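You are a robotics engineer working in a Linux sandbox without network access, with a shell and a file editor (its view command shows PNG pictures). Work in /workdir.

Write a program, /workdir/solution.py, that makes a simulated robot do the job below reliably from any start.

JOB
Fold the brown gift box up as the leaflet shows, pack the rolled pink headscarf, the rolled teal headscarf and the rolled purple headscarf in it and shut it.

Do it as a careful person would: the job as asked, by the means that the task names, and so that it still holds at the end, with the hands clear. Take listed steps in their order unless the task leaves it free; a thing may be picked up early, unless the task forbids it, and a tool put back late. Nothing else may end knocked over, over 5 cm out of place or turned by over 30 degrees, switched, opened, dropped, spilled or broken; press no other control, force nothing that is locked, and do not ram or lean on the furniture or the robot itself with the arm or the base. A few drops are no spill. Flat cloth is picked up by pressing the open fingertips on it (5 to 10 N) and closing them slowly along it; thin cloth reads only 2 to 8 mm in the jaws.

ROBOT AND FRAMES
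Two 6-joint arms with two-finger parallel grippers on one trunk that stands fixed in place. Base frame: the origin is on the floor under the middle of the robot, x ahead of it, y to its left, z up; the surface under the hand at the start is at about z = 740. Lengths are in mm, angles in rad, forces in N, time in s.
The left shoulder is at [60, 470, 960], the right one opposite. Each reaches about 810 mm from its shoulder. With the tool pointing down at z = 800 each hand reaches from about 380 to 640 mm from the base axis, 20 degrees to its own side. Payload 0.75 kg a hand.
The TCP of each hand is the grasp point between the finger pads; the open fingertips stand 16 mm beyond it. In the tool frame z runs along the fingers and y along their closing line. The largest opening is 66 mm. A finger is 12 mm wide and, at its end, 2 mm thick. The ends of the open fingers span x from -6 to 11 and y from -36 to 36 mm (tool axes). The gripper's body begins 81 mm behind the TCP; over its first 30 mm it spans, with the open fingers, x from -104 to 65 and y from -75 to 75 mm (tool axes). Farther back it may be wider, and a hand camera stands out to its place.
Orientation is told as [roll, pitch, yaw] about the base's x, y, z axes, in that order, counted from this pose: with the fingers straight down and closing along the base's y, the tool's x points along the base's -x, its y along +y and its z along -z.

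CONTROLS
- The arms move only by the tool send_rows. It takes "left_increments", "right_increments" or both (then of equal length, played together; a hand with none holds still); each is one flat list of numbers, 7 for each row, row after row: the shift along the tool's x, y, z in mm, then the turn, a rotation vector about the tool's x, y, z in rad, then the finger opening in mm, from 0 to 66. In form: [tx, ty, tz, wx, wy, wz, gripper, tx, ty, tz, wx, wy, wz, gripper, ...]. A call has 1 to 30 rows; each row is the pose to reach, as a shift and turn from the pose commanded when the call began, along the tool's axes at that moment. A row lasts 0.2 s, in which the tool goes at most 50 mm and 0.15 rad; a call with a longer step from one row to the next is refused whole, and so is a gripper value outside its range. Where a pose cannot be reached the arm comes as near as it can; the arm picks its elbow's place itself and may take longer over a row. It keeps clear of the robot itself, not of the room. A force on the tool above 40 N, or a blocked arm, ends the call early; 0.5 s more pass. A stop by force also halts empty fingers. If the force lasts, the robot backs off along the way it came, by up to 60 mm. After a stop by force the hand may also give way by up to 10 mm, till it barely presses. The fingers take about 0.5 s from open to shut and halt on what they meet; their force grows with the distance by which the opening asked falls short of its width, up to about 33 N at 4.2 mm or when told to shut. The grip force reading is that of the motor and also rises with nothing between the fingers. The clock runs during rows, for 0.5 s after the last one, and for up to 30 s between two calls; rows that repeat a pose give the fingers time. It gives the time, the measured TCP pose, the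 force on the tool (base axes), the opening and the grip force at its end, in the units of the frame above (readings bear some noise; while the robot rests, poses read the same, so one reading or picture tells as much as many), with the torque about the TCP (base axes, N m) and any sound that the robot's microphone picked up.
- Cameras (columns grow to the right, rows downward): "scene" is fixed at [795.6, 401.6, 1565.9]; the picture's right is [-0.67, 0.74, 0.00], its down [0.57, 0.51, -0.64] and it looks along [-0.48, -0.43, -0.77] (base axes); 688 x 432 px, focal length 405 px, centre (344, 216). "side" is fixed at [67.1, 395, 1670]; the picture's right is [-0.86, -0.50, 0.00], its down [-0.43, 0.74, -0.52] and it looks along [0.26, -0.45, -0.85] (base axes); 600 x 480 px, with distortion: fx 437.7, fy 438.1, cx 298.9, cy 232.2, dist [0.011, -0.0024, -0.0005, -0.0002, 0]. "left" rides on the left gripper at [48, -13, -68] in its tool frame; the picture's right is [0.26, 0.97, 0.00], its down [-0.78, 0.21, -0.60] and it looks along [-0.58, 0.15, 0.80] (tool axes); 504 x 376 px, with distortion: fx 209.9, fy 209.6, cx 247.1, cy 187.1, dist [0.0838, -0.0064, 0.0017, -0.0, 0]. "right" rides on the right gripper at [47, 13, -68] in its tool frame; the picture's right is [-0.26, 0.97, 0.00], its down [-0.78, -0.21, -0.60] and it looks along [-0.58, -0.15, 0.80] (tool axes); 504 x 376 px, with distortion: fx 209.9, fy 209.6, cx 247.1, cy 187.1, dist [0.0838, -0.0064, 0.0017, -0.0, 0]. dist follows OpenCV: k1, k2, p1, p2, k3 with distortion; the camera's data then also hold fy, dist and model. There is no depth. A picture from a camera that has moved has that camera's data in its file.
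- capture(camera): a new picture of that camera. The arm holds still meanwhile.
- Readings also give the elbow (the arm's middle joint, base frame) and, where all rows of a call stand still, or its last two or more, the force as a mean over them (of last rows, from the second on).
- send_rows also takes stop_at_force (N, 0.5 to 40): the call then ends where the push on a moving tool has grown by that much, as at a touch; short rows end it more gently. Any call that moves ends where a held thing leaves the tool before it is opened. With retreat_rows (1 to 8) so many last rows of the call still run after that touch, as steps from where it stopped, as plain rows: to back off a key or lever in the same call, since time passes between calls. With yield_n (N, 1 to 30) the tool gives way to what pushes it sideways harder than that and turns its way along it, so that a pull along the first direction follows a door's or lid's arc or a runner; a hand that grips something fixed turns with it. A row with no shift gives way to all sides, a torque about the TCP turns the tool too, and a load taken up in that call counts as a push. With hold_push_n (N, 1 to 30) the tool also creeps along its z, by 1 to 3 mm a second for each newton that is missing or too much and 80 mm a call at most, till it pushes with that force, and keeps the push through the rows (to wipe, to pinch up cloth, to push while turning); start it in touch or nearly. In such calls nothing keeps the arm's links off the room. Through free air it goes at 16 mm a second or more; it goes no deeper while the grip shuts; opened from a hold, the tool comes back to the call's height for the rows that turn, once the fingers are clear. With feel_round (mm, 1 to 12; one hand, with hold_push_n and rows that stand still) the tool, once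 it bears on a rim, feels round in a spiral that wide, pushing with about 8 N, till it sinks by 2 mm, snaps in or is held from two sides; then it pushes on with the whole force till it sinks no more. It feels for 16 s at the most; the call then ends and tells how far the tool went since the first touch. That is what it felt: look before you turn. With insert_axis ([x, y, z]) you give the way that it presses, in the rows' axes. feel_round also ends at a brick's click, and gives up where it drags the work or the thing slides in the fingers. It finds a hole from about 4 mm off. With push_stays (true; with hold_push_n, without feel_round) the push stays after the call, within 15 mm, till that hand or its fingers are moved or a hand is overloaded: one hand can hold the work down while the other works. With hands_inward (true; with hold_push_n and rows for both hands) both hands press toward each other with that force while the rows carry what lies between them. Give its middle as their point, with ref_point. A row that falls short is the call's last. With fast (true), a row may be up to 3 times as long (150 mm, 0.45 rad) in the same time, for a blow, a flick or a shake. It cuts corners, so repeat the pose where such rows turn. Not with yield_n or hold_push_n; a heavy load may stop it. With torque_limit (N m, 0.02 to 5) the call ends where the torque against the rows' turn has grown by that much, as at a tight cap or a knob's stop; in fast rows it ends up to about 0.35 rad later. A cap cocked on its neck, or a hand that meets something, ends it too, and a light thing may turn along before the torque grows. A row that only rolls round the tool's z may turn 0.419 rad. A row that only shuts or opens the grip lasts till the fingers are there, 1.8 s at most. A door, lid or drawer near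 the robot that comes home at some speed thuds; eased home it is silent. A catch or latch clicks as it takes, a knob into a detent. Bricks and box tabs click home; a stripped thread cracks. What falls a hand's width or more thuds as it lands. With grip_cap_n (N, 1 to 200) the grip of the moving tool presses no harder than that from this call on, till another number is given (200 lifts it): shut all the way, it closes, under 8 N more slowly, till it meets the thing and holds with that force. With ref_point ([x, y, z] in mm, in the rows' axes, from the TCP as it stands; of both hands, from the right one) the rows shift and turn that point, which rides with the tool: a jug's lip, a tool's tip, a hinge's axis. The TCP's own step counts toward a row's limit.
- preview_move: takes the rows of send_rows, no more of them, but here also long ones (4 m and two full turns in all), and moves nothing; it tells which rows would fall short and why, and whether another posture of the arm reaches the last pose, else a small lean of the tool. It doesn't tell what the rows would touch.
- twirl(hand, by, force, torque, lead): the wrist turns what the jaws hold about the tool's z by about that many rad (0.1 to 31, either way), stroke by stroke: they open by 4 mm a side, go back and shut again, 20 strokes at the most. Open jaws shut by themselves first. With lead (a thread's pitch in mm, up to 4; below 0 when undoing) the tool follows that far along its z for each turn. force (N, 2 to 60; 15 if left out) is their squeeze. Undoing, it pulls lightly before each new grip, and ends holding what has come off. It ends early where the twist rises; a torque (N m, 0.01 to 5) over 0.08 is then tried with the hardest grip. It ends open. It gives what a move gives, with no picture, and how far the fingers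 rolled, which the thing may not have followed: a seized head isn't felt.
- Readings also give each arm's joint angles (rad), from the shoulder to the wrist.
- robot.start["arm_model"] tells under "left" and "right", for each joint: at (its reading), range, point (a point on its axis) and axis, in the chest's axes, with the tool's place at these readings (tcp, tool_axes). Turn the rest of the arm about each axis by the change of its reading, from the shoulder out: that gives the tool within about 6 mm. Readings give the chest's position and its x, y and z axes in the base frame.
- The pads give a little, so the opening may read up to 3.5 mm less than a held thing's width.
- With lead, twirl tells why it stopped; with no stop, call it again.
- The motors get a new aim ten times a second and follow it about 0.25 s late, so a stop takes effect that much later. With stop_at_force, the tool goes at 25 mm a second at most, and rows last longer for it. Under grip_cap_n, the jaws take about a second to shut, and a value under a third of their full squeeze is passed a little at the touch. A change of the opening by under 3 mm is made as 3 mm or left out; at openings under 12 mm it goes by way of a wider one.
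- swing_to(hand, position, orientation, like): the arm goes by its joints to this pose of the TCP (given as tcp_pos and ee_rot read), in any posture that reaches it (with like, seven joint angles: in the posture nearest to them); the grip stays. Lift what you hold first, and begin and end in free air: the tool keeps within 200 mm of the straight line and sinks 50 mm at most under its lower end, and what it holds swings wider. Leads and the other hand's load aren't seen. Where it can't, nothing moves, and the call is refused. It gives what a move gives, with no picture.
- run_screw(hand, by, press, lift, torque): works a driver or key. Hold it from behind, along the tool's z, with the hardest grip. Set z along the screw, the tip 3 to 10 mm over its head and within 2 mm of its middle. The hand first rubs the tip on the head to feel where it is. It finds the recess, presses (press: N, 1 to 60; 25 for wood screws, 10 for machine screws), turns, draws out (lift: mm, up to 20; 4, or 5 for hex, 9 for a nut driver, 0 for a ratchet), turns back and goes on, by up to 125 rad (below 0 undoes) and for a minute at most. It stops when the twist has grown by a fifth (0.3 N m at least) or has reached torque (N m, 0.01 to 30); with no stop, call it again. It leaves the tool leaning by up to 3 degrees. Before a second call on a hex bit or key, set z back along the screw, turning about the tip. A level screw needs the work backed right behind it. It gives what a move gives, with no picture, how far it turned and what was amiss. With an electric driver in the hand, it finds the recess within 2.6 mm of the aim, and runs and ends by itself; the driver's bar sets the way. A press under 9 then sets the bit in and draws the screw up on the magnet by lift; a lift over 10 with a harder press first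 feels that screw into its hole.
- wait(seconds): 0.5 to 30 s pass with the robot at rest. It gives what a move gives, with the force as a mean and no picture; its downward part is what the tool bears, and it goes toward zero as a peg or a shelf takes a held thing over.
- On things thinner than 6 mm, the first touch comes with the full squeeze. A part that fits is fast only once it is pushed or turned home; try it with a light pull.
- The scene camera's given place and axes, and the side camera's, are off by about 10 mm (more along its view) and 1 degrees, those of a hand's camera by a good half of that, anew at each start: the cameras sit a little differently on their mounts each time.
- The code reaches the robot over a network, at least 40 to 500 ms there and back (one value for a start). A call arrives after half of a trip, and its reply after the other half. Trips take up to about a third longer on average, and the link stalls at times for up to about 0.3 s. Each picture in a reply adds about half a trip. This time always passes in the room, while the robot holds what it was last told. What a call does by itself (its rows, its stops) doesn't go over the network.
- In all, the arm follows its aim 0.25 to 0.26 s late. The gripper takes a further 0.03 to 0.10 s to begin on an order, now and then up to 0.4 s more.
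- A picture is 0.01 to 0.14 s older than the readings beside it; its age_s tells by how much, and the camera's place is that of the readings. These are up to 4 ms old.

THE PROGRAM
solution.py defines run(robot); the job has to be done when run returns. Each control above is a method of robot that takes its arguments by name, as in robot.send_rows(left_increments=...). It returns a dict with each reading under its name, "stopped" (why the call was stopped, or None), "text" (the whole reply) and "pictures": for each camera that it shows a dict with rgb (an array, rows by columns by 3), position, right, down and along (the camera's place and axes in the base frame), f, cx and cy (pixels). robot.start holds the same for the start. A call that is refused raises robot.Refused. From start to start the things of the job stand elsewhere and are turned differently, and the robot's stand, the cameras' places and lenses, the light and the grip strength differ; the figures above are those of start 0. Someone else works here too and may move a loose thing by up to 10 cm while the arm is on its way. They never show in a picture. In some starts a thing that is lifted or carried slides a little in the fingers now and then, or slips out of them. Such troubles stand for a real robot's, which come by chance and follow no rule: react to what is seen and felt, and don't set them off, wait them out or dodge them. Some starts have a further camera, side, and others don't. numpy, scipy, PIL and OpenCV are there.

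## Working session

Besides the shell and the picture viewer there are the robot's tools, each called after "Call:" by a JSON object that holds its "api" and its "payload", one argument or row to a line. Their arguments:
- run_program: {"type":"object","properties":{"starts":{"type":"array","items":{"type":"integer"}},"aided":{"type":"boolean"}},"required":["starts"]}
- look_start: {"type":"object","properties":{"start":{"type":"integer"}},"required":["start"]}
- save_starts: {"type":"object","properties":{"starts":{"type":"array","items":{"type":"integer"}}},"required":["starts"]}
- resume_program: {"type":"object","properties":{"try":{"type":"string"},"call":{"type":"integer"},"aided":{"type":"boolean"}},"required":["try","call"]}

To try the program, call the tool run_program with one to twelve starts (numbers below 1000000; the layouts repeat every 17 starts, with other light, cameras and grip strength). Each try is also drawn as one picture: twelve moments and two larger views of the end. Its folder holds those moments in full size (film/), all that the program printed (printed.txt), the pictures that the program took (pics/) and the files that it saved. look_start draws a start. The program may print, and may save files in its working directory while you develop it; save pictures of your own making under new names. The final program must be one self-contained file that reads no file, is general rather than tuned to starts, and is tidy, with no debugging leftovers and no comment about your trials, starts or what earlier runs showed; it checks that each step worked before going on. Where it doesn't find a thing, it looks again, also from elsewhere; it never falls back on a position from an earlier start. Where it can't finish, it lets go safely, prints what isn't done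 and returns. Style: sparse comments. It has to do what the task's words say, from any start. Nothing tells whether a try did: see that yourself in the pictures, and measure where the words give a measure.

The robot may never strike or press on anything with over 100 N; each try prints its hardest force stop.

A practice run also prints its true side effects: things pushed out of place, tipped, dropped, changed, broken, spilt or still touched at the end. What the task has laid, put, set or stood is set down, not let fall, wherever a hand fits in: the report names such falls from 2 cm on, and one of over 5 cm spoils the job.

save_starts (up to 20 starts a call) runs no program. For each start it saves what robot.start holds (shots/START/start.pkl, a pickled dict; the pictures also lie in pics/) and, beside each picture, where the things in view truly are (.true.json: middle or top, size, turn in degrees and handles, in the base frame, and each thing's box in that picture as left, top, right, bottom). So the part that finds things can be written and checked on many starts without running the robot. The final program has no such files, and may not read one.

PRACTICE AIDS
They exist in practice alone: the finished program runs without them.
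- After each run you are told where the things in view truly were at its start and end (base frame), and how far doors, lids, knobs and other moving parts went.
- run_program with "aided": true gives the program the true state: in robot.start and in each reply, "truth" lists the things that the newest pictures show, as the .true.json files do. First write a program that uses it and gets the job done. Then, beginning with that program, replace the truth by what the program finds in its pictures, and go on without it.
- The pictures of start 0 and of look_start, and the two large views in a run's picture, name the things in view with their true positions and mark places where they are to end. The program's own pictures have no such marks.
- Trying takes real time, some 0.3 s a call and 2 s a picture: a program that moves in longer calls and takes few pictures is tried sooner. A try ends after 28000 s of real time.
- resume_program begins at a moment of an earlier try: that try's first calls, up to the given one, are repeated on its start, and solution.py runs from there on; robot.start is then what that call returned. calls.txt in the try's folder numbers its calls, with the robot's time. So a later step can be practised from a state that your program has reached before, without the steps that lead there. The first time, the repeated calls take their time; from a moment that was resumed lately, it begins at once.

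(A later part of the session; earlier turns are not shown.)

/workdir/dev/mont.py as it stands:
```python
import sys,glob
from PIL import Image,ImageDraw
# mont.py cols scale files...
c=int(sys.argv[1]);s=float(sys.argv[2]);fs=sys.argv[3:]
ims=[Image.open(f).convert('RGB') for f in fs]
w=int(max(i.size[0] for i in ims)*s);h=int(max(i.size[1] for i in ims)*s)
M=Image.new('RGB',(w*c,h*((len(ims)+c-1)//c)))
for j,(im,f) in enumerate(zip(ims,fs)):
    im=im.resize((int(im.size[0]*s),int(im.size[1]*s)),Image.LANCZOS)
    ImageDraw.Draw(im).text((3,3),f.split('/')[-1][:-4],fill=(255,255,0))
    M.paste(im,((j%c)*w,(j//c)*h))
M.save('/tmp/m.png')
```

```bash
cd /workdir && ls runs/061_start56 runs/061_start56/pics | head -100; cat src/47_find.py
```

```text
runs/061_start56:
calls.txt
film
film.png
pics
printed.txt
solution.py

runs/061_start56/pics:
000_left.json
000_left.png
000_right.json
000_right.png
000_scene.json
000_scene.png
000_side.json
000_side.png
004_scene.json
004_scene.png
005_side.json
005_side.png
008_left.json
008_left.png
012_left.json
012_left.png
015_left.json
015_left.png
019_right.json
019_right.png
022_right.json
022_right.png
026_right.json
026_right.png
031_left.json
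031_left.png
036_left.json
036_left.png
041_left.json
041_left.png
046_left.json
046_left.png
051_left.json
051_left.png
058_right.json
058_right.png
063_right.json
063_right.png
068_right.json
068_right.png
073_right.json
073_right.png
081_scene.json
081_scene.png
082_side.json
082_side.png
085_left.json
085_left.png
089_left.json
089_left.png
092_left.json
092_left.png
096_right.json
096_right.png
099_right.json
099_right.png
103_right.json
103_right.png
108_left.json
108_left.png
112_left.json
112_left.png
117_left.json
117_left.png
122_left.json
122_left.png
126_left.json
126_left.png
132_right.json
132_right.png
137_right.json
137_right.png
142_right.json
142_right.png
149_scene.json
149_scene.png
150_side.json
150_side.png
153_left.json
153_left.png
156_left.json
156_left.png
160_left.json
160_left.png
163_right.json
163_right.png
166_right.json
166_right.png
169_right.json
169_right.png
174_left.json


# ---------------------------------------------------------------- finding things on the table

HUES = {"pink": rad(-42), "teal": rad(153), "purple": rad(-120)}


class Scarf:
    """A roll that lies with its length along its own y."""
    WIDTH, LENGTH, HEIGHT = 42.0, 100.0, 25.0
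    SKIN = np.array([(21 * np.cos(a), y, 12.5 * (1 + np.sin(a))) for a in np.linspace(0, np.pi, 5) for y in np.linspace(-50, 50, 9)])

    def __init__(self, x, y, yaw):
        self.x, self.y, self.yaw = x, y, yaw

    @property
    def middle(self):
        return vec(self.x, self.y, TABLE + self.HEIGHT / 2)

    def at(self, points):
        return points @ rot_z(self.yaw).T + (self.x, self.y, TABLE)

    def points(self):
        return self.at(self.SKIN)


def stencil(shapes, yaw, size):
    """Weighted outlines, turned by yaw and drawn on the plan's cells."""
    image = np.zeros((2 * size + 1,) * 2, np.float32)
    for weight, outline in shapes:
        cells = np.array(outline) @ rot_z(yaw)[:2, :2].T / CELL + size
        cv2.fillPoly(image, [np.round(16 * (cells[:, ::-1])).astype(np.int32)], float(weight), shift=4)
    return image


def best_match(plan, stencils, near=None, pull=0.0):
    """Where on the plan which stencil fits best: x, y, yaw and the share of a perfect score."""
    best = 0, 0, 0, -np.inf
    cost = 0 if near is None else pull * np.linalg.norm(PLAN[..., :2] - near, axis=2)
    for yaw, image in stencils.items():
        score = cv2.filter2D(plan.astype(np.float32), -1, image, borderType=cv2.BORDER_CONSTANT) / np.abs(image).sum() - cost
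        i, j = np.unravel_index(score.argmax(), score.shape)
        if score[i, j] > best[3]:
            best = *PLAN[i, j, :2], yaw, score[i, j]
    return best


def blank_stencil(yaw):
    card = stencil([(1, panel[3]) for panel in PANELS.values()], yaw, 85)
    halo = cv2.dilate(card, cv2.getStructuringElement(cv2.MORPH_ELLIPSE, (19, 19)))
    return 2 * card - halo


def find_blank(views, yaws=rad(np.arange(-90, 90, 3)), **prior):
    plan = sum(v.seen(2 * v.card() - 1, PLAN) for v in views)
    *place, score = best_match(np.clip(plan, -1, 1), {yaw: blank_stencil(yaw) for yaw in yaws}, **prior)
    return Box(*place) if score > 0.15 else None


def line_up(view, box):
    """Shifts a picture's camera over the table until the blank in it lies on the given one."""
    seen = find_blank([view], box.yaw + rad(np.arange(-12, 13, 2)), near=(box.x, box.y), pull=3e-4)
    if seen:
        swing = rot_z(box.yaw - seen.yaw)
        view.p, view.R = box.at(0, 0, 0) + swing @ (view.p - seen.at(0, 0, 0)), swing @ view.R


def block(x, y0, y1):
    return [(-x, y0), (x, y0), (x, y1), (-x, y1)]


def find_scarf(views, name):
    """A roll is two coloured ends with a pale band between them."""
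    shapes = [(-0.5, block(33, -62, 62)), (0, block(22, -51, 51)), (1, block(19, 15, 48)), (1, block(19, -48, -15)), (-1, block(19, -7, 7))]
    stencils = {yaw: stencil(shapes, yaw, 18) for yaw in rad(np.arange(0, 180, 6))}
    found = []
    for view in views:
        colour = view.colour(HUES[name])
        x, y, yaw, score = best_match(view.seen(colour, PLAN + 14 * UP), stencils)
        scarf = trim_scarf(view, colour, Scarf(x, y, yaw)) if score > 0.13 else None
        if scarf and view.inside(uv := view.project(scarf.points())).all() and view.clear(uv).mean() > 0.75:
            found.append((np.linalg.norm(view.p - scarf.middle) + 500 * (view.hand is None) - 500 * score, scarf))
    return min(found, key=lambda f: f[0])[1] if found else None


def trim_scarf(view, colour, scarf):
    """Takes place and turn from the outline of all the colour near a first guess, if that has a roll's size."""
    grid = np.stack(np.meshgrid(np.arange(-32, 33.0), np.arange(-62, 63.0), [14]), -1).reshape(-1, 3)
    points = scarf.at(grid)
    points = points[view.seen(colour, points) > 0.6, :2].astype(np.float32)
    if len(points) < 200:
        return None
    m = cv2.moments(cv2.convexHull(points))
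    yaw = 0.5 * np.arctan2(2 * m["mu11"], m["mu20"] - m["mu02"]) - np.pi / 2
    width, length = np.ptp(points @ rot_z(yaw)[:2, :2], axis=0)
    return Scarf(m["m10"] / m["m00"], m["m01"] / m["m00"], wrap(yaw, np.pi)) if length > 78 and width > 24 else None


def leaflet_score(views, places, margin):
    """How much paler than its surroundings a leaflet's sheet is at each place (x, y, yaw)."""
    half, up = Leaflet.WIDTH / 2, vec(np.sin(Leaflet.LEAN), 0, np.cos(Leaflet.LEAN))
    pairs = [(up * margin + (0, y, 0), vec(-margin, y, 0)) for y in np.linspace(margin - half, half - margin, 14)]
    pairs += [(up * s + (0, side * (half - margin), 0), up * s + (0, side * (half + margin), 0))
              for side in (-1, 1) for s in np.linspace(20, 200, 6)]
    x, y, z = np.array(pairs).transpose(2, 0, 1)[:, None]
    X, Y, yaw = places.T[..., None, None]
    c, s = np.cos(yaw), np.sin(yaw)
    points = np.stack([X + c * x - s * y, Y + s * x + c * y, TABLE + z + 0 * X], -1)
    score = 0
    for view in views:
        uv = view.project(points)
        level = sample(cv2.morphologyEx(view.red, cv2.MORPH_CLOSE, np.ones((3, 3), np.uint8)), uv)
        pale = sample(np.abs(view.tint), uv[..., 0, :], 0) < 0.2
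        rise = np.clip(level[..., 0] - level[..., 1], -0.05, 0.25) - 0.04
        facing = ((view.p[0] - X) * c + (view.p[1] - Y) * s)[:, 0] < (view.p[2] - TABLE) * up[0] / up[2] - 100
        score = score + (np.where(pale, rise, -0.09) * view.clear(uv).all(-1) * facing).sum(1)
    return score


def find_leaflet(views):
    around = lambda *axes: np.stack(np.meshgrid(*axes), -1).reshape(-1, 3)
    places = around(np.arange(400, 860, 18), np.arange(-400, 401, 25), rad(np.arange(-60, 61, 6)))
    for margin in (20, 12, 6, 4):
        score = leaflet_score(views, places, margin)
        best, steps = places[np.argsort(-score)[:8]], np.linspace(-1, 1, 7) * margin
        places = (best[:, None] + around(0.8 * steps, steps, steps / 250)).reshape(-1, 3)
        if margin == 12 and score.max() < 2:
            return None
    return Leaflet(*best[0])


def find_table(views, things):
    """The plan's cells that the pictures show as plain table, or that lie under the things' points."""
    votes = 0
    for view in views:
        level, plain = view.seen(view.red, PLAN), view.seen(np.abs(view.tint), PLAN) < 0.07
        usual = np.median(level[plain & (level > 0)])
        votes = votes + (level > 0) * np.where(plain & (level < usual + 0.13) & (level > usual - 0.45), 1, -1)
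    gap = cKDTree(things[:, :2]).query(PLAN[..., :2])[0]
    return binary_closing(votes > 0, iterations=2) | (gap < 40) & (PLAN[..., 0] > things[:, 0].min() - 10)
```

View /workdir/runs/061_start56/film.png

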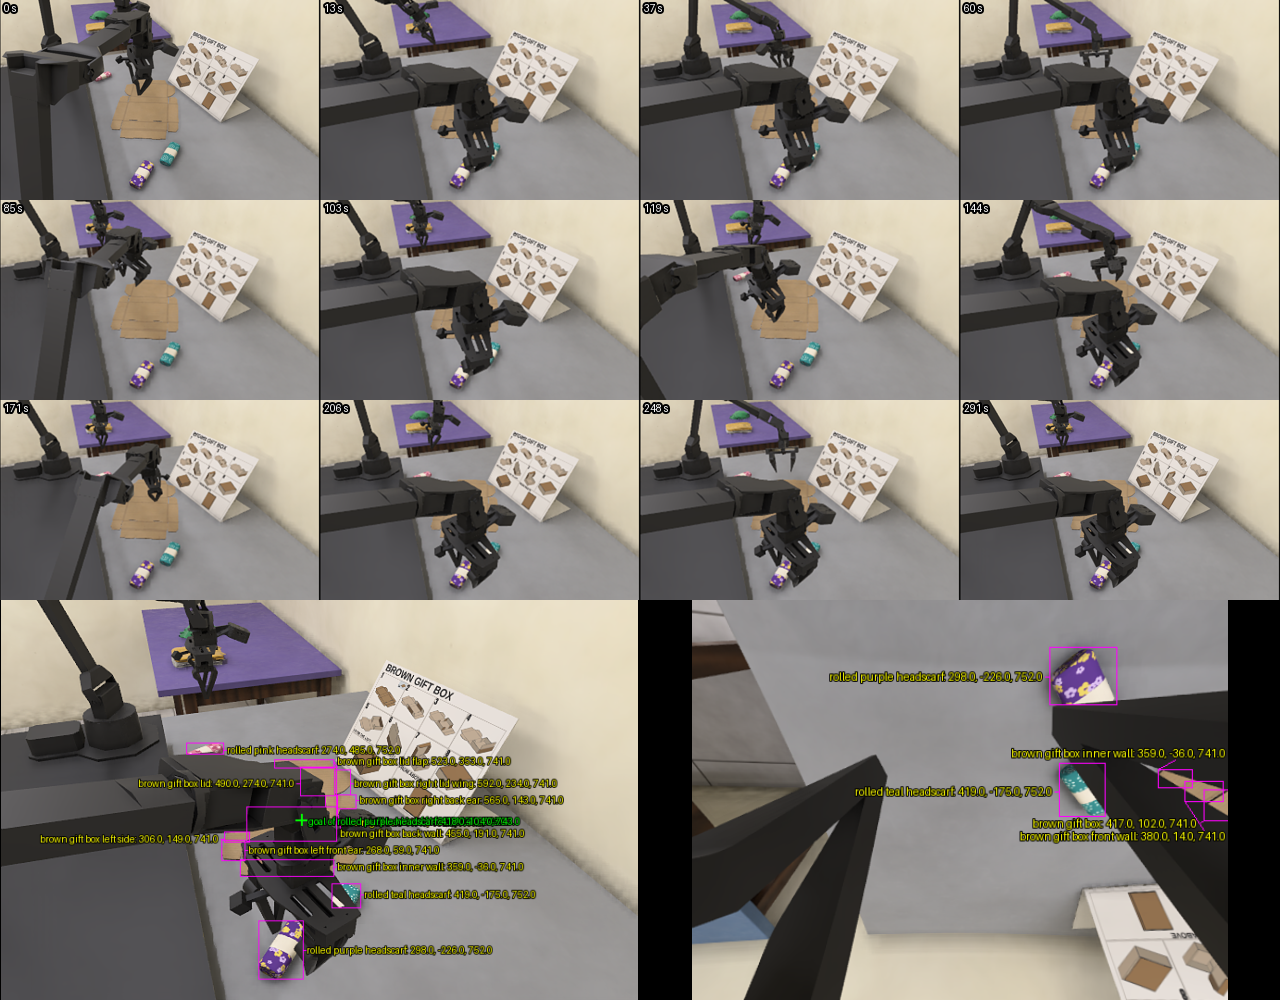

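```bash
cd /workdir && cat go.sh build.sh dev/dbg.py dev/exp.py; cat src/30_view.py src/40_box.py
```

```text
#!/bin/bash
# go.sh [RESUME|None] [STOP]
cd /workdir; r=None; [ "$1" != None ] && r="'$1'"
sed -i "1s|.*|RESUME, STOP = $r, ${2:-99}|" dev/exp.py; ./build.sh dev/dbg.py dev/exp.py
#!/bin/bash
cd /workdir; cat src/*.py "$@" > solution.py; python3 -m py_compile solution.py


import pickle
np.set_printoptions(precision=1, suppress=True, linewidth=170)
NAMES = {'left side': 'side-', 'right side': 'side+', 'left front ear': 'front ear-', 'right front ear': 'front ear+', 'left back ear': 'back ear-',
         'right back ear': 'back ear+', 'front wall': 'front', 'wall top': 'top', 'inner wall': 'inner', 'back wall': 'back', 'lid': 'lid', 'lid flap': 'flap',
         'left lid wing': 'wing-', 'right lid wing': 'wing+', '': 'base'}
def true_things(r):
    return {NAMES.get(t['name'].replace('brown gift box', '').strip(), t['name']): t for t in r.get('truth', [])}
def truth(rig, cams=('scene',), tag='', only=None):
    T = {}
    for c in cams:
        T |= true_things(rig.robot.capture(camera=c))
    b = T.get('base', {})
    print('  T', tag, b.get('centre'), b.get('yaw'), b.get('tilt'), {k: t['now'] for k, t in T.items() if abs(t.get('now', 0)) > .4 and (not only or k in only)})
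    return T
def _trouble(self, reply):
    print('  TROUBLE', self.robot.n, [l[:150] for l in reply['text'].split('\n') if not l.startswith(('left_', 'right_', 'time', 'chest', 'truth')) and 'joints allow' not in l])
Rig.trouble = _trouble
def jmove(rig, h, q, g=None, **kw):
    n = int(np.ceil(max(abs(q - h.goal).max() / .1, 2)))
    return rig.play({h: [(h.goal + (q - h.goal) * (k + 1) / n, h.grip if g is None else g) for k in range(n)]}, **kw)
def lpath(h, p, R, g=None, v=30):
    p0, R0 = h.pose(h.goal); r = turn_of(R0.T @ R)
    n = int(np.ceil(max(np.linalg.norm(p - p0) / v, np.linalg.norm(r) / (v / 300), 1)))
    P = [(h.solve(p0 + (p - p0) * (k + 1) / n, R0 @ turn(r * (k + 1) / n)), h.grip if g is None else g) for k in range(n)]
    assert all(q is not None for q, _ in P), 'unreachable'
    return P
def truth_box(job, T):
    ang = job.box.angles | getattr(job, 'true', {}) | {k: t['now'] for k, t in T.items() if 'now' in t}
    def err(x):
        b = Box(*x, ang); e = []
        if 'base' in T: e += [b.x - T['base']['centre'][0], b.y - T['base']['centre'][1], np.degrees(b.yaw) - T['base']['yaw']]
        for k in T:
            if k in ('side+', 'side-', 'front', 'back'): e += list(b.at(*PANELS[k][1], 0)[:2] - T[k]['pivot'][:2])
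        return e + [(x[0] - job.box.x) * 1e-3, (x[1] - job.box.y) * 1e-3, x[2] - job.box.yaw]
    return Box(*(least_squares(err, [job.box.x, job.box.y, job.box.yaw]).x + job.gauge), ang)
def dev_located(job, name, views, got, share):
    n = job.robot.n; prior = job.box; s = ''
    if job.T:
        box = truth_box(job, job.T); job.true = box.angles
        s = f' err {vec(got.x - box.x, got.y - box.y, 57.3 * (got.yaw - box.yaw))} ' + str({k: (round(got.angles[k]), round(a)) for k, a in box.angles.items() if abs(a - got.angles[k]) > 5} or '')
        job.__dict__.setdefault('last', {}).update(box.angles)
    else: box = got
    pickle.dump((name, dump_views(views), vars(prior), vars(box), job.T, {k: s and vars(s) for k, s in job.scarves.items()}), open(f'loc{n:04}.pkl', 'wb'))
    off = {k: round(a) for k, a in got.angles.items() if abs(a - job.seen.get(k, 0)) > 4 or k == name != 'base' or name == 'lid' and k in ('back', 'flap')}
    print(f' L{n} {name} {len(views)}v {share:.2f}', vec(got.x - prior.x, got.y - prior.y, 57.3 * (got.yaw - prior.yaw)), off, s)
def dev_confirmed(job, view, box, gain):
    if gain > .02: print(f'  confirm {job.robot.n} {gain:.2f}', vec(box.x - job.box.x, box.y - job.box.y, 57.3 * (box.yaw - job.box.yaw)))
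    pickle.dump((dump_views([view]), vars(job.box)), open(f'con{job.robot.n:04}.pkl', 'wb'))
_box_views = Looker.box_views
def _fresh_views(job, name): job.T = {}; return _box_views(job, name)
Looker.box_views, Looker.located, Looker.confirmed = _fresh_views, dev_located, dev_confirmed
_picture = Looker.picture
def _truth_picture(job, camera):
    hand = camera if isinstance(camera, Hand) else None
    name = hand.name if hand else camera
    r = job.robot.capture(camera=name); job.__dict__.setdefault('T', {}).update(true_things(r))
    view = View(r["pictures"][name], hand, job.greys.get(name)); view.p, view.R = job.stands.get(name, (view.p, view.R))
    return view
Looker.picture = _truth_picture
def _debug(job, tag, hand=None, crease=None, cams=None):
    s = tag
    if hand:
        p, R = hand.pose()
        if crease:
            tips = [touch_pose(p * 0, R, f, hand.width)[0] for f in (1, -1)]
            s += ' tips ' + str(np.array(sorted([((p - t - crease.middle) @ crease.out, (p - t)[2] - TABLE) for t in tips])).ravel())
        s += f' w{hand.width:.1f}/{hand.grip:.0f} g{hand.squeeze:.0f} F{hand.force}'
        o = job.other(hand)
        if o.holding is not None: s += f' d{o.drift()[:2]} H{o.force}'
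    T = {}
    for c in cams or ((hand.name,) if hand else ('scene',)): T |= true_things(job.robot.capture(camera=c))
    b = T.get('base', {}); last = job.__dict__.setdefault('last', {})
    now = {k: t['now'] for k, t in T.items() if 'now' in t and abs(t['now'] - last.get(k, 0)) > .9}; last.update(now)
    print(f'  {job.robot.n}', s, b.get('centre', [''])[:2], b.get('yaw'), b.get('tilt') or '', now)
Mover.debug = _debug
_rate = Mover.rate


class Counted:
    def __init__(s, robot, n): s.__dict__.update(r=robot, n=n, start=robot.start, Refused=robot.Refused)
    def __getattr__(s, name):
        def call(**k): s.n += 1; return getattr(s.r, name)(**k)
        return call
def _pack(o):
    if isinstance(o, dict): return {k: _pack(v) for k, v in o.items()}
    if isinstance(o, (list, tuple)): return type(o)(_pack(v) for v in o)
    if type(o).__name__ in globals() and hasattr(o, '__dict__'): return {'__class__': type(o).__name__, 'd': _pack(o.__dict__)}
    return o
def _unpack(o):
    if isinstance(o, dict) and '__class__' in o:
        x = object.__new__(globals()[o['__class__']]); x.__dict__.update(_unpack(o['d'])); return x
    if isinstance(o, dict): return {k: _unpack(v) for k, v in o.items()}
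    if isinstance(o, (list, tuple)): return type(o)(_unpack(v) for v in o)
    return o
def mark(job, name):
    job.robot.wait(seconds=.5)
    d = {k: v for k, v in job.__dict__.items() if k not in ('robot', 'left', 'right', 'views', 'T')}
    if not DRY: pickle.dump((job.robot.n, _pack(d)), open(name + '.pkl', 'wb'))
    print('MARK', name, job.robot.n)
DRY = False
def begin(robot, name=None, cls=None):
    job = (cls or Folder)(Counted(robot, 0))
    if name:
        job.robot.n, d = pickle.load(open('/workdir/runs/' + name, 'rb')); job.__dict__.update(_unpack(d)); job.left, job.right = job.hands; [h.read(robot.start) for h in job.hands if not DRY]; [setattr(h, 'squeeze', 0) for h in job.hands]
    return job

_note = Rig.note
def _lognote(self, reply):
    _note(self, reply)
    if not DRY:
        with open('log.txt', 'a') as f:
            f.write(f"{getattr(self.robot, 'n', 0)} t{reply['time']:.0f} " + ' | '.join(f"{h.name[0]} tip{h.tip()} m{self.miss(h):.1f} o{np.linalg.norm(h.nominal(h.aimed)[0] - h.nominal(h.q)[0]):.0f} F{h.force} w{h.width:.1f} g{h.squeeze:.0f} q5={h.q[4]:.2f}" for h in self.hands) + f" {reply['stopped'] or ''}\n")
    return reply
Rig.note = _lognote

def dump_views(views): return [dict(rgb=v.rgb, focal=v.focal, centre=v.centre, dist=v.dist, p=v.p, R=v.R, grey=v.grey, hidden=np.packbits(v.hidden), hand=v.hand and v.hand.name, q=getattr(v, 'q', None), width=getattr(v, 'width', None)) for v in views]
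def dev_survey(job):
    job.insist('survey', job.survey); T = true_things(job.robot.start); b = T['base']
    job.gauge = vec(job.box.x - b['centre'][0], job.box.y - b['centre'][1], job.box.yaw - rad(b['yaw']))
    o = f'gauge {job.gauge * (1, 1, 57.3)}'
    for n, c in job.scarves.items():
        t = T.get(f'rolled {n} headscarf')
        o += f' {n[:2]} ' + (str(np.r_[c.middle[:2] - job.gauge[:2] - t['centre'][:2], wrap(np.degrees(c.yaw) - t['yaw'], 180)]) if c and t else str(c))
    l = job.leaflet
    print(o, l and f'leaf {l.foot[:2]} {np.degrees(np.arctan2(l.R[1, 0], l.R[0, 0])):.0f}')
    pickle.dump((dump_views(job.views), T, vars(job.box)), open('survey.pkl', 'wb'))
RESUME, STOP = None, 99
import builtins
def print(*a, **k):
    with open('dbg.txt', 'a') as f: builtins.print(*a, **k, file=f)
def run(robot):
    job = begin(robot, RESUME, Job)
    if not RESUME: dev_survey(job); job.next = 0; mark(job, 's0')
    for i, step in enumerate(job.steps()):
        if job.next <= i < STOP:
            try: job.work(step)
            except Failed as e: print('GIVE UP', step.title, e); builtins.print('GIVE UP', step.title, e); return
            job.next = i + 1; mark(job, f's{i + 1}')
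    job.park(*job.hands)


# ---------------------------------------------------------------- pictures

CELL = 4.0
PLAN = np.stack(np.meshgrid(np.arange(120, 800, CELL), np.arange(-640, 640, CELL), [TABLE], indexing="ij"), -1)[:, :, 0]
CARD_TINT = 0.45 + 0.06j


def sample(image, uv, order=1):
    return map_coordinates(image, [uv[..., 1], uv[..., 0]], order=order, mode="nearest")


def peak(score, steps):
    """Place and height of the best score along each row, to a fraction of a step."""
    k = score.argmax(1).clip(1, len(steps) - 2)
    a, b, c = (score[np.arange(len(k)), k + d] for d in (-1, 0, 1))
    return steps[k] + (steps[1] - steps[0]) * np.clip(0.5 * (a - c) / np.minimum(a - 2 * b + c, -1e-6), -1, 1), b


class View:
    """A picture, with its colours told as the way they differ from the table's grey."""

    def __init__(self, data, hand=None, grey=None):
        self.rgb = np.asarray(data["rgb"])
        self.focal = vec(data["f"], data.get("fy", data["f"]))
        self.centre = vec(data["cx"], data["cy"])
        self.dist = np.array(data.get("dist", np.zeros(5)), float)
        self.hand = hand
        if hand:
            self.q, self.width = hand.q.copy(), hand.width
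            self.p, self.R = hand.eye_pose()
        else:
            self.p = np.array(data["position"], float)
            self.R = np.stack([data[k] for k in ("right", "down", "along")], 1).astype(float)
        f = cv2.GaussianBlur(self.rgb.astype(np.float32), (0, 0), 0.8)
        self.warm, self.light = f[..., 0] - f[..., 2], f.mean(2)
        self.red, g, b = np.log(f + 4).transpose(2, 0, 1)
        self.tint = self.red - b + 1j * (g - (self.red + b) / 2)
        dark = (f.max(2) < 0.42 * np.percentile(f.max(2), 75)) & (np.abs(self.tint) < 0.45)
        dark = cv2.morphologyEx(dark.astype(np.uint8), cv2.MORPH_OPEN, np.ones((7, 7), np.uint8))
        for sign in (-1, 1) if hand else ():
            corners = np.vstack([finger_corners(self.width, sign, length) for length in range(32, 73, 4)])
            outline = self.project(corners[(corners - hand.eye) @ hand.eye_axes[:, 2] > 14], hand.eye, hand.eye_axes)
            cv2.fillConvexPoly(dark, cv2.convexHull(outline.astype(np.int32)), 1)
        self.hidden = cv2.dilate(dark, np.ones((9, 9), np.uint8))
        self.grey = self.table_tint() if grey is None else grey
        self.tint -= self.grey

    def table_tint(self):
        uv = self.project(PLAN[40:90, 25:-25].reshape(-1, 3))
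        u, v = uv[self.clear(uv)].astype(int).T
        tints = np.r_[self.tint[v, u], 0]
        tints = tints[np.abs(tints.imag) < 0.08]
        tints = tints[np.abs(tints.real - np.percentile(tints.real, 20, method="nearest")) < 0.08]
        return np.median(tints.real) + 1j * np.median(tints.imag)

    def card(self):
        return np.clip(self.tint.real / CARD_TINT.real, 0, 1) * (np.abs(self.tint.imag - 0.13 * self.tint.real) < 0.1)

    def colour(self, hue):
        return np.clip(np.abs(self.tint) / 0.2 - 0.5, 0, 1) * (np.abs(wrap(np.angle(self.tint) - hue)) < rad(24))

    def seen(self, image, points):
        """An image's values at points in the room; 0 where these are out of sight."""
        uv = self.project(points)
        return sample(image, uv) * self.clear(uv)

    def project(self, points, p=None, R=None):
        c = (points - (self.p if p is None else p)) @ (self.R if R is None else R)
        xy = c[..., :2] / np.maximum(c[..., 2:], 1e-3)
        x, y = xy[..., 0], xy[..., 1]
        k1, k2, p1, p2, k3 = self.dist
        r = np.minimum(x * x + y * y, 4)
        s = 1 + r * (k1 + r * (k2 + r * k3))
        bent = np.stack([x * s + 2 * p1 * x * y + p2 * (r + 2 * x * x), y * s + p1 * (r + 2 * y * y) + 2 * p2 * x * y], -1)
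        return self.centre + self.focal * bent

    def inside(self, uv, margin=4):
        h, w = self.light.shape
        return (uv[..., 0] > margin) & (uv[..., 0] < w - 1 - margin) & (uv[..., 1] > margin) & (uv[..., 1] < h - 1 - margin)

    def clear(self, uv):
        return self.inside(uv) & (sample(self.hidden, uv, 0) == 0)


def finger_corners(width, sign, length=32):
    return np.array([(x, sign * (width / 2 + 0.22 + 0.082 * d + t), TIP_Z - d) for d in (0, length)
                     for x in (-2.3 - 0.32 * d, 7.6 + 0.237 * d) for t in (0, 2.1 + 0.266 * d)])


def finger_edges(view, eye, axes, reach):
    """Points on the fingers' outline (tool frame), where each is seen, and the edge's normal there."""
    points, ahead, middles = [], [], []
    for sign in (-1, 1):
        corners = finger_corners(view.width, sign)
        uv = view.project(corners, eye, axes)
        hull = cv2.convexHull(uv.astype(np.float32), returnPoints=False).ravel()
        for a, b in zip(hull, np.roll(hull, -1)):
            length = np.linalg.norm(uv[a] - uv[b])
            if min(a, b) < 4 and length > 8:
                for t in np.arange(3, length - 2.9, 2 if length < 30 else 4) / length:
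                    points.append(corners[a] + (corners[b] - corners[a]) * t)
                    ahead.append(points[-1] + (corners[b] - corners[a]) * 0.01)
                    middles.append(uv.mean(0))
    points = np.array(points)
    uv = view.project(points, eye, axes)
    n = unit(view.project(np.array(ahead), eye, axes) - uv)[:, ::-1] * (1, -1)
    n *= np.sign(((uv - middles) * n).sum(1))[:, None]
    steps = np.arange(-reach, reach + 0.1, 0.5)
    line = uv[:, None] + steps[:, None] * n[:, None]
    level = np.log(view.light + 15)
    off, rise = peak(sample(level, line + n[:, None]) - sample(level, line - n[:, None]), steps)
    ok = rise > 0.15
    return points[ok], (uv + off[:, None] * n)[ok], n[ok]


def fit_eye(hand, views):
    """Finds the hand camera's true place on the gripper from the fingers' outline."""
    x = np.zeros(6)
    place = lambda x: (hand.eye + x[:3], turn(x[3:]) @ hand.eye_axes)
    for reach in (26, 16, 8, 4, 3):
        seen = [finger_edges(v, *place(x), reach) for v in views]
        error = lambda x: np.concatenate([((v.project(P, *place(x)) - uv) * n).sum(1) / np.sqrt(len(views))
                                          for v, (P, uv, n) in zip(views, seen)] + [x[:3] / 6, x[3:] / 0.012])
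        x = least_squares(error, x, loss="cauchy", f_scale=max(reach / 8, 0.5), x_scale="jac").x
    hand.eye, hand.eye_axes = hand.mount = place(x)
    for view in views:
        view.p, view.R = hand.eye_pose(view.q)


# ---------------------------------------------------------------- the box

CARD = 3.0


def mirrored(half):
    return half + [(-x, y) for x, y in half[::-1]]


def box_panels():
    """name: (parent, a point on its crease, its way out from the crease, outline), all in the flat blank."""
    panels = {
        "base": (None, (0, 0), (0, 0), mirrored([(96.5, -71.5), (96.5, 71.5)])),
        "front": ("base", (0, -71.5), (0, -1), mirrored([(98, -119.5), (98, -71.5)])),
        "top": ("front", (0, -119.5), (0, -1), mirrored([(93.7, -126.3), (94, -119.5)])),
        "inner": ("top", (0, -126.3), (0, -1), mirrored([(91, -172), (93.7, -126.3)])),
        "back": ("base", (0, 71.5), (0, 1), mirrored([(96.7, 71.5), (96.7, 119.5)])),
        "lid": ("back", (0, 119.5), (0, 1), mirrored([(93, 119.5), (93, 252.7)])),
        "flap": ("lid", (0, 252.7), (0, 1), mirrored([(87, 252.7), (76, 292.5)])),
    }
    for s, tag in ((1, "+"), (-1, "-")):
        shape = lambda *corners: [(s * x, y) for x, y in corners][::s]
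        panels["side" + tag] = ("base", (s * 96.5, 0), (s, 0), shape((96.5, -68), (144.5, -68), (144.5, 68), (96.5, 68)))
        panels["front ear" + tag] = ("side" + tag, (0, -68), (0, -1),
                                     shape((100, -68), (100, -127.2), (133.3, -127.2), (142.8, -108), (142.8, -68)))
        panels["back ear" + tag] = ("side" + tag, (0, 68), (0, 1),
                                    shape((100, 68), (142.8, 68), (142.8, 104.5), (133, 124), (100, 124)))
        panels["wing" + tag] = ("lid", (s * 92, 0), (s, 0), shape((93, 126.3), (101, 128), (110, 134.3), (120, 147),
                                                                  (132, 169.5), (132, 231), (93, 245.8)))
    return panels


PANELS = box_panels()
RIM = [(0, -172), (35, -172), (37, -175), (69, -175), (71, -172), (91, -172), (94, -119.5), (98, -119.5), None,
       (100, -127.2), (133.3, -127.2), (142.8, -108), (142.8, -68), (144.5, -68), (144.5, 68), (142.8, 68),
       (142.8, 104.5), (133, 124), (100, 124), None, (93, 126.3), (101, 128), (110, 134.3), (120, 147), (132, 169.5),
       (132, 231), (93, 245.8), (93, 252.7), (87, 252.7), (76, 292.5), (0, 292.5), None,
       (35, -67), (35, -62.3), (71, -62.3), (71, -67), (35, -67)]


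def rim_points(step=4):
    """Points on the flat blank's upper rim and the way out of the card at each."""
    points, outs = [], []
    for a, b in zip(RIM, RIM[1:]):
        if a and b and (length := np.hypot(b[0] - a[0], b[1] - a[1])) > 12:
            t = (vec(*b) - a) / length
            for s in np.arange(3, length - 2.9, step):
                for side in (1, -1):
                    points.append((*((a + t * s) * (side, 1)), CARD))
                    outs.append((side * t[1], -t[0], 0))
    return np.array(points), np.array(outs)


RIM_POINTS, RIM_OUTS = rim_points()


def family(name):
    return [name] + [n for child, panel in PANELS.items() if panel[0] == name for n in family(child)]


class Box:
    def __init__(self, x, y, yaw, angles=None):
        self.x, self.y, self.yaw = x, y, yaw
        self.angles = dict.fromkeys(PANELS, 0.0) | (angles or {})

    def copy(self, **angles):
        return Box(self.x, self.y, self.yaw, self.angles | angles)

    @property
    def R(self):
        return rot_z(self.yaw)

    def at(self, *p):
        return vec(self.x, self.y, TABLE) + np.asarray(p[0] if len(p) == 1 else p, float) @ self.R.T

    def way(self, *d):
        return self.R @ vec(*d)

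    def frames(self):
        """For each panel the turn and shift that take it from the flat blank into the room."""
        frames = {"base": (self.R, self.at(0, 0, 0))}
        for name, (parent, crease, out, _) in PANELS.items():
            if parent:
                R, t = frames[parent]
                fold = turn(vec(out[1], -out[0], 0) * rad(self.angles[name]))
                pivot = vec(*crease, CARD / 2)
                frames[name] = R @ fold, t + R @ (pivot - fold @ pivot)
        return frames

    def points(self, names=PANELS):
        frames = self.frames()
        return np.vstack([PANEL_POINTS[n] @ frames[n][0].T + frames[n][1] for n in names])


def panel_points(outline, step=10):
    corners = np.array(outline, np.float32)
    axes = [np.linspace(a, b, int((b - a) / step) + 2) for a, b in zip(corners.min(0), corners.max(0))]
    grid = [(x, y) for x in axes[0] for y in axes[1] if cv2.pointPolygonTest(corners, (x, y), True) > -0.1]
    return np.array([(x, y, CARD / 2) for x, y in grid + outline])


PANEL_POINTS = {name: panel_points(panel[3]) for name, panel in PANELS.items()}


def fit_flat(view, box, reaches=(24, 16, 10, 6, 4, 3, 3)):
    """The camera's true pose, fitted to the flat blank's rim: place, axes, information and points used."""
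    P, out = box.at(RIM_POINTS), RIM_OUTS @ box.R.T
    along = np.cross(out, UP)
    p, R = view.p, view.R
    for reach in reaches:
        uv = view.project(P, p, R)
        n = unit(view.project(P + along / 2, p, R) - uv)[:, ::-1] * (1, -1)
        n *= np.sign(((view.project(P + out / 2, p, R) - uv) * n).sum(1))[:, None]
        steps = np.arange(-reach, reach + 0.1, 0.5)
        line = uv[:, None] + steps[:, None] * n[:, None]
        drop = sample(view.warm, line - 1.5 * n[:, None]) - sample(view.warm, line + 1.5 * n[:, None])
        off, height = peak(drop * view.clear(line), steps)
        ok = (height > 12) & view.clear(uv) & ((P - p) @ R[:, 2] > 20)
        J = np.stack([((view.project(P, p + e[:3], turn(e[3:]) @ R) - uv) * n).sum(1) / e.sum()
                      for e in np.diag([0.1] * 3 + [1e-4] * 3)], 1)
        weight = ok * 1.0
        for _ in range(8):
            info = (J.T * weight) @ J
            x = np.linalg.solve(info + np.diag([1e-3] * 3 + [100] * 3) * reach, (J.T * weight) @ off)
            weight = ok / (1 + ((off - J @ x) / max(reach / 8, 0.5)) ** 2)
        p, R = p + x[:3], turn(x[3:]) @ R
    return p, R, info, int((weight > 0.5).sum())


def calibrate(hands, views, box):
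    """Finds both arms' reading errors and the blank's place from hand pictures of the flat blank."""
    fits = []
    for view in views:
        p, R, info, count = fit_flat(view, box)
        if count > 50:
            spread = np.linalg.inv(info + np.diag([1e-4] * 3 + [1] * 3)) * 0.3 + np.diag([0.6 ** 2] * 3 + [0.0015 ** 2] * 3)
            fits.append((view, p, R, np.linalg.cholesky(np.linalg.inv(spread)).T))
    prior = vec(*[.012, .008, .008, .05, .035, .03, 9, 9, 1.5, .003, .003, .008, .008, .008] * 2, 50, 50, .3)
    tip, middle = vec(TIP_X, 0, TIP_Z), box.at(0, 0, 0)

    def errors(x):
        for h, v in zip(hands, (x[:14], x[14:28])):
            h.offset, h.shift, h.lean = v[:6].copy(), v[6:9].copy(), turn([v[9], v[10], 0])
            h.eye, h.eye_axes = tip + turn(v[11:]) @ (h.mount[0] - tip), turn(v[11:]) @ h.mount[1]
        B = rot_z(x[30])
        out = []
        for view, p, R, weight in fits:
            q, Q = view.hand.eye_pose(view.q)
            out.append(weight @ np.r_[B.T @ (q - middle - (x[28], x[29], 0)) + middle - p, turn_of(B.T @ Q @ R.T)])
        return np.concatenate(out + [x / prior])

    x = least_squares(errors, np.zeros(31), loss="soft_l1", f_scale=1.5, x_scale=prior).x
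    misfit = np.sqrt((errors(x)[:-31].reshape(-1, 6) ** 2).mean(1))
    for view in views:
        view.p, view.R = view.hand.eye_pose(view.q)
    return Box(box.x + x[28], box.y + x[29], box.yaw + x[30]), [f[0] for f, m in zip(fits, misfit) if m < 2.5], misfit
```

```bash
cd /workdir && cat runs/061_start56/pics/058_right.json | head -50; head -70 runs/061_start56/calls.txt | cut -c1-150 | tail -20; cd runs/061_start56/pics; python3 /workdir/dev/mont.py 5 0.55 008_left.png 012_left.png 015_left.png 031_left.png 036_left.png 041_left.png 046_left.png 051_left.png 019_right.png 022_right.png 026_right.png 058_right.png 063_right.png 068_right.png 073_right.png
```

```text
{"position": [428.8, -24.5, 982.8], "right": [-0.6337, -0.746, -0.2044], "down": [-0.6761, 0.4057, 0.6151], "along": [-0.3759, 0.528, -0.7615], "f": 209.9, "cx": 247.1, "cy": 187.1, "fy": 209.6, "dist": [0.0838, -0.0064, 0.0017, -0.0, 0], "model": "radial", "age_s": 0.027}51 80.1 s send_rows
52 80.1 s capture
53 81.3 s send_rows
54 84.7 s send_rows
55 85.6 s send_rows
56 85.7 s capture
57 86.9 s send_rows
58 90.9 s send_rows
59 91.8 s send_rows
60 91.9 s capture
61 97.3 s send_rows
62 101.9 s swing_to
63 102.7 s swing_to
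64 103.8 s send_rows
65 105.6 s send_rows
66 105.7 s capture
67 105.8 s capture
68 108.4 s send_rows
69 109.4 s send_rows
70 109.4 s capture
```

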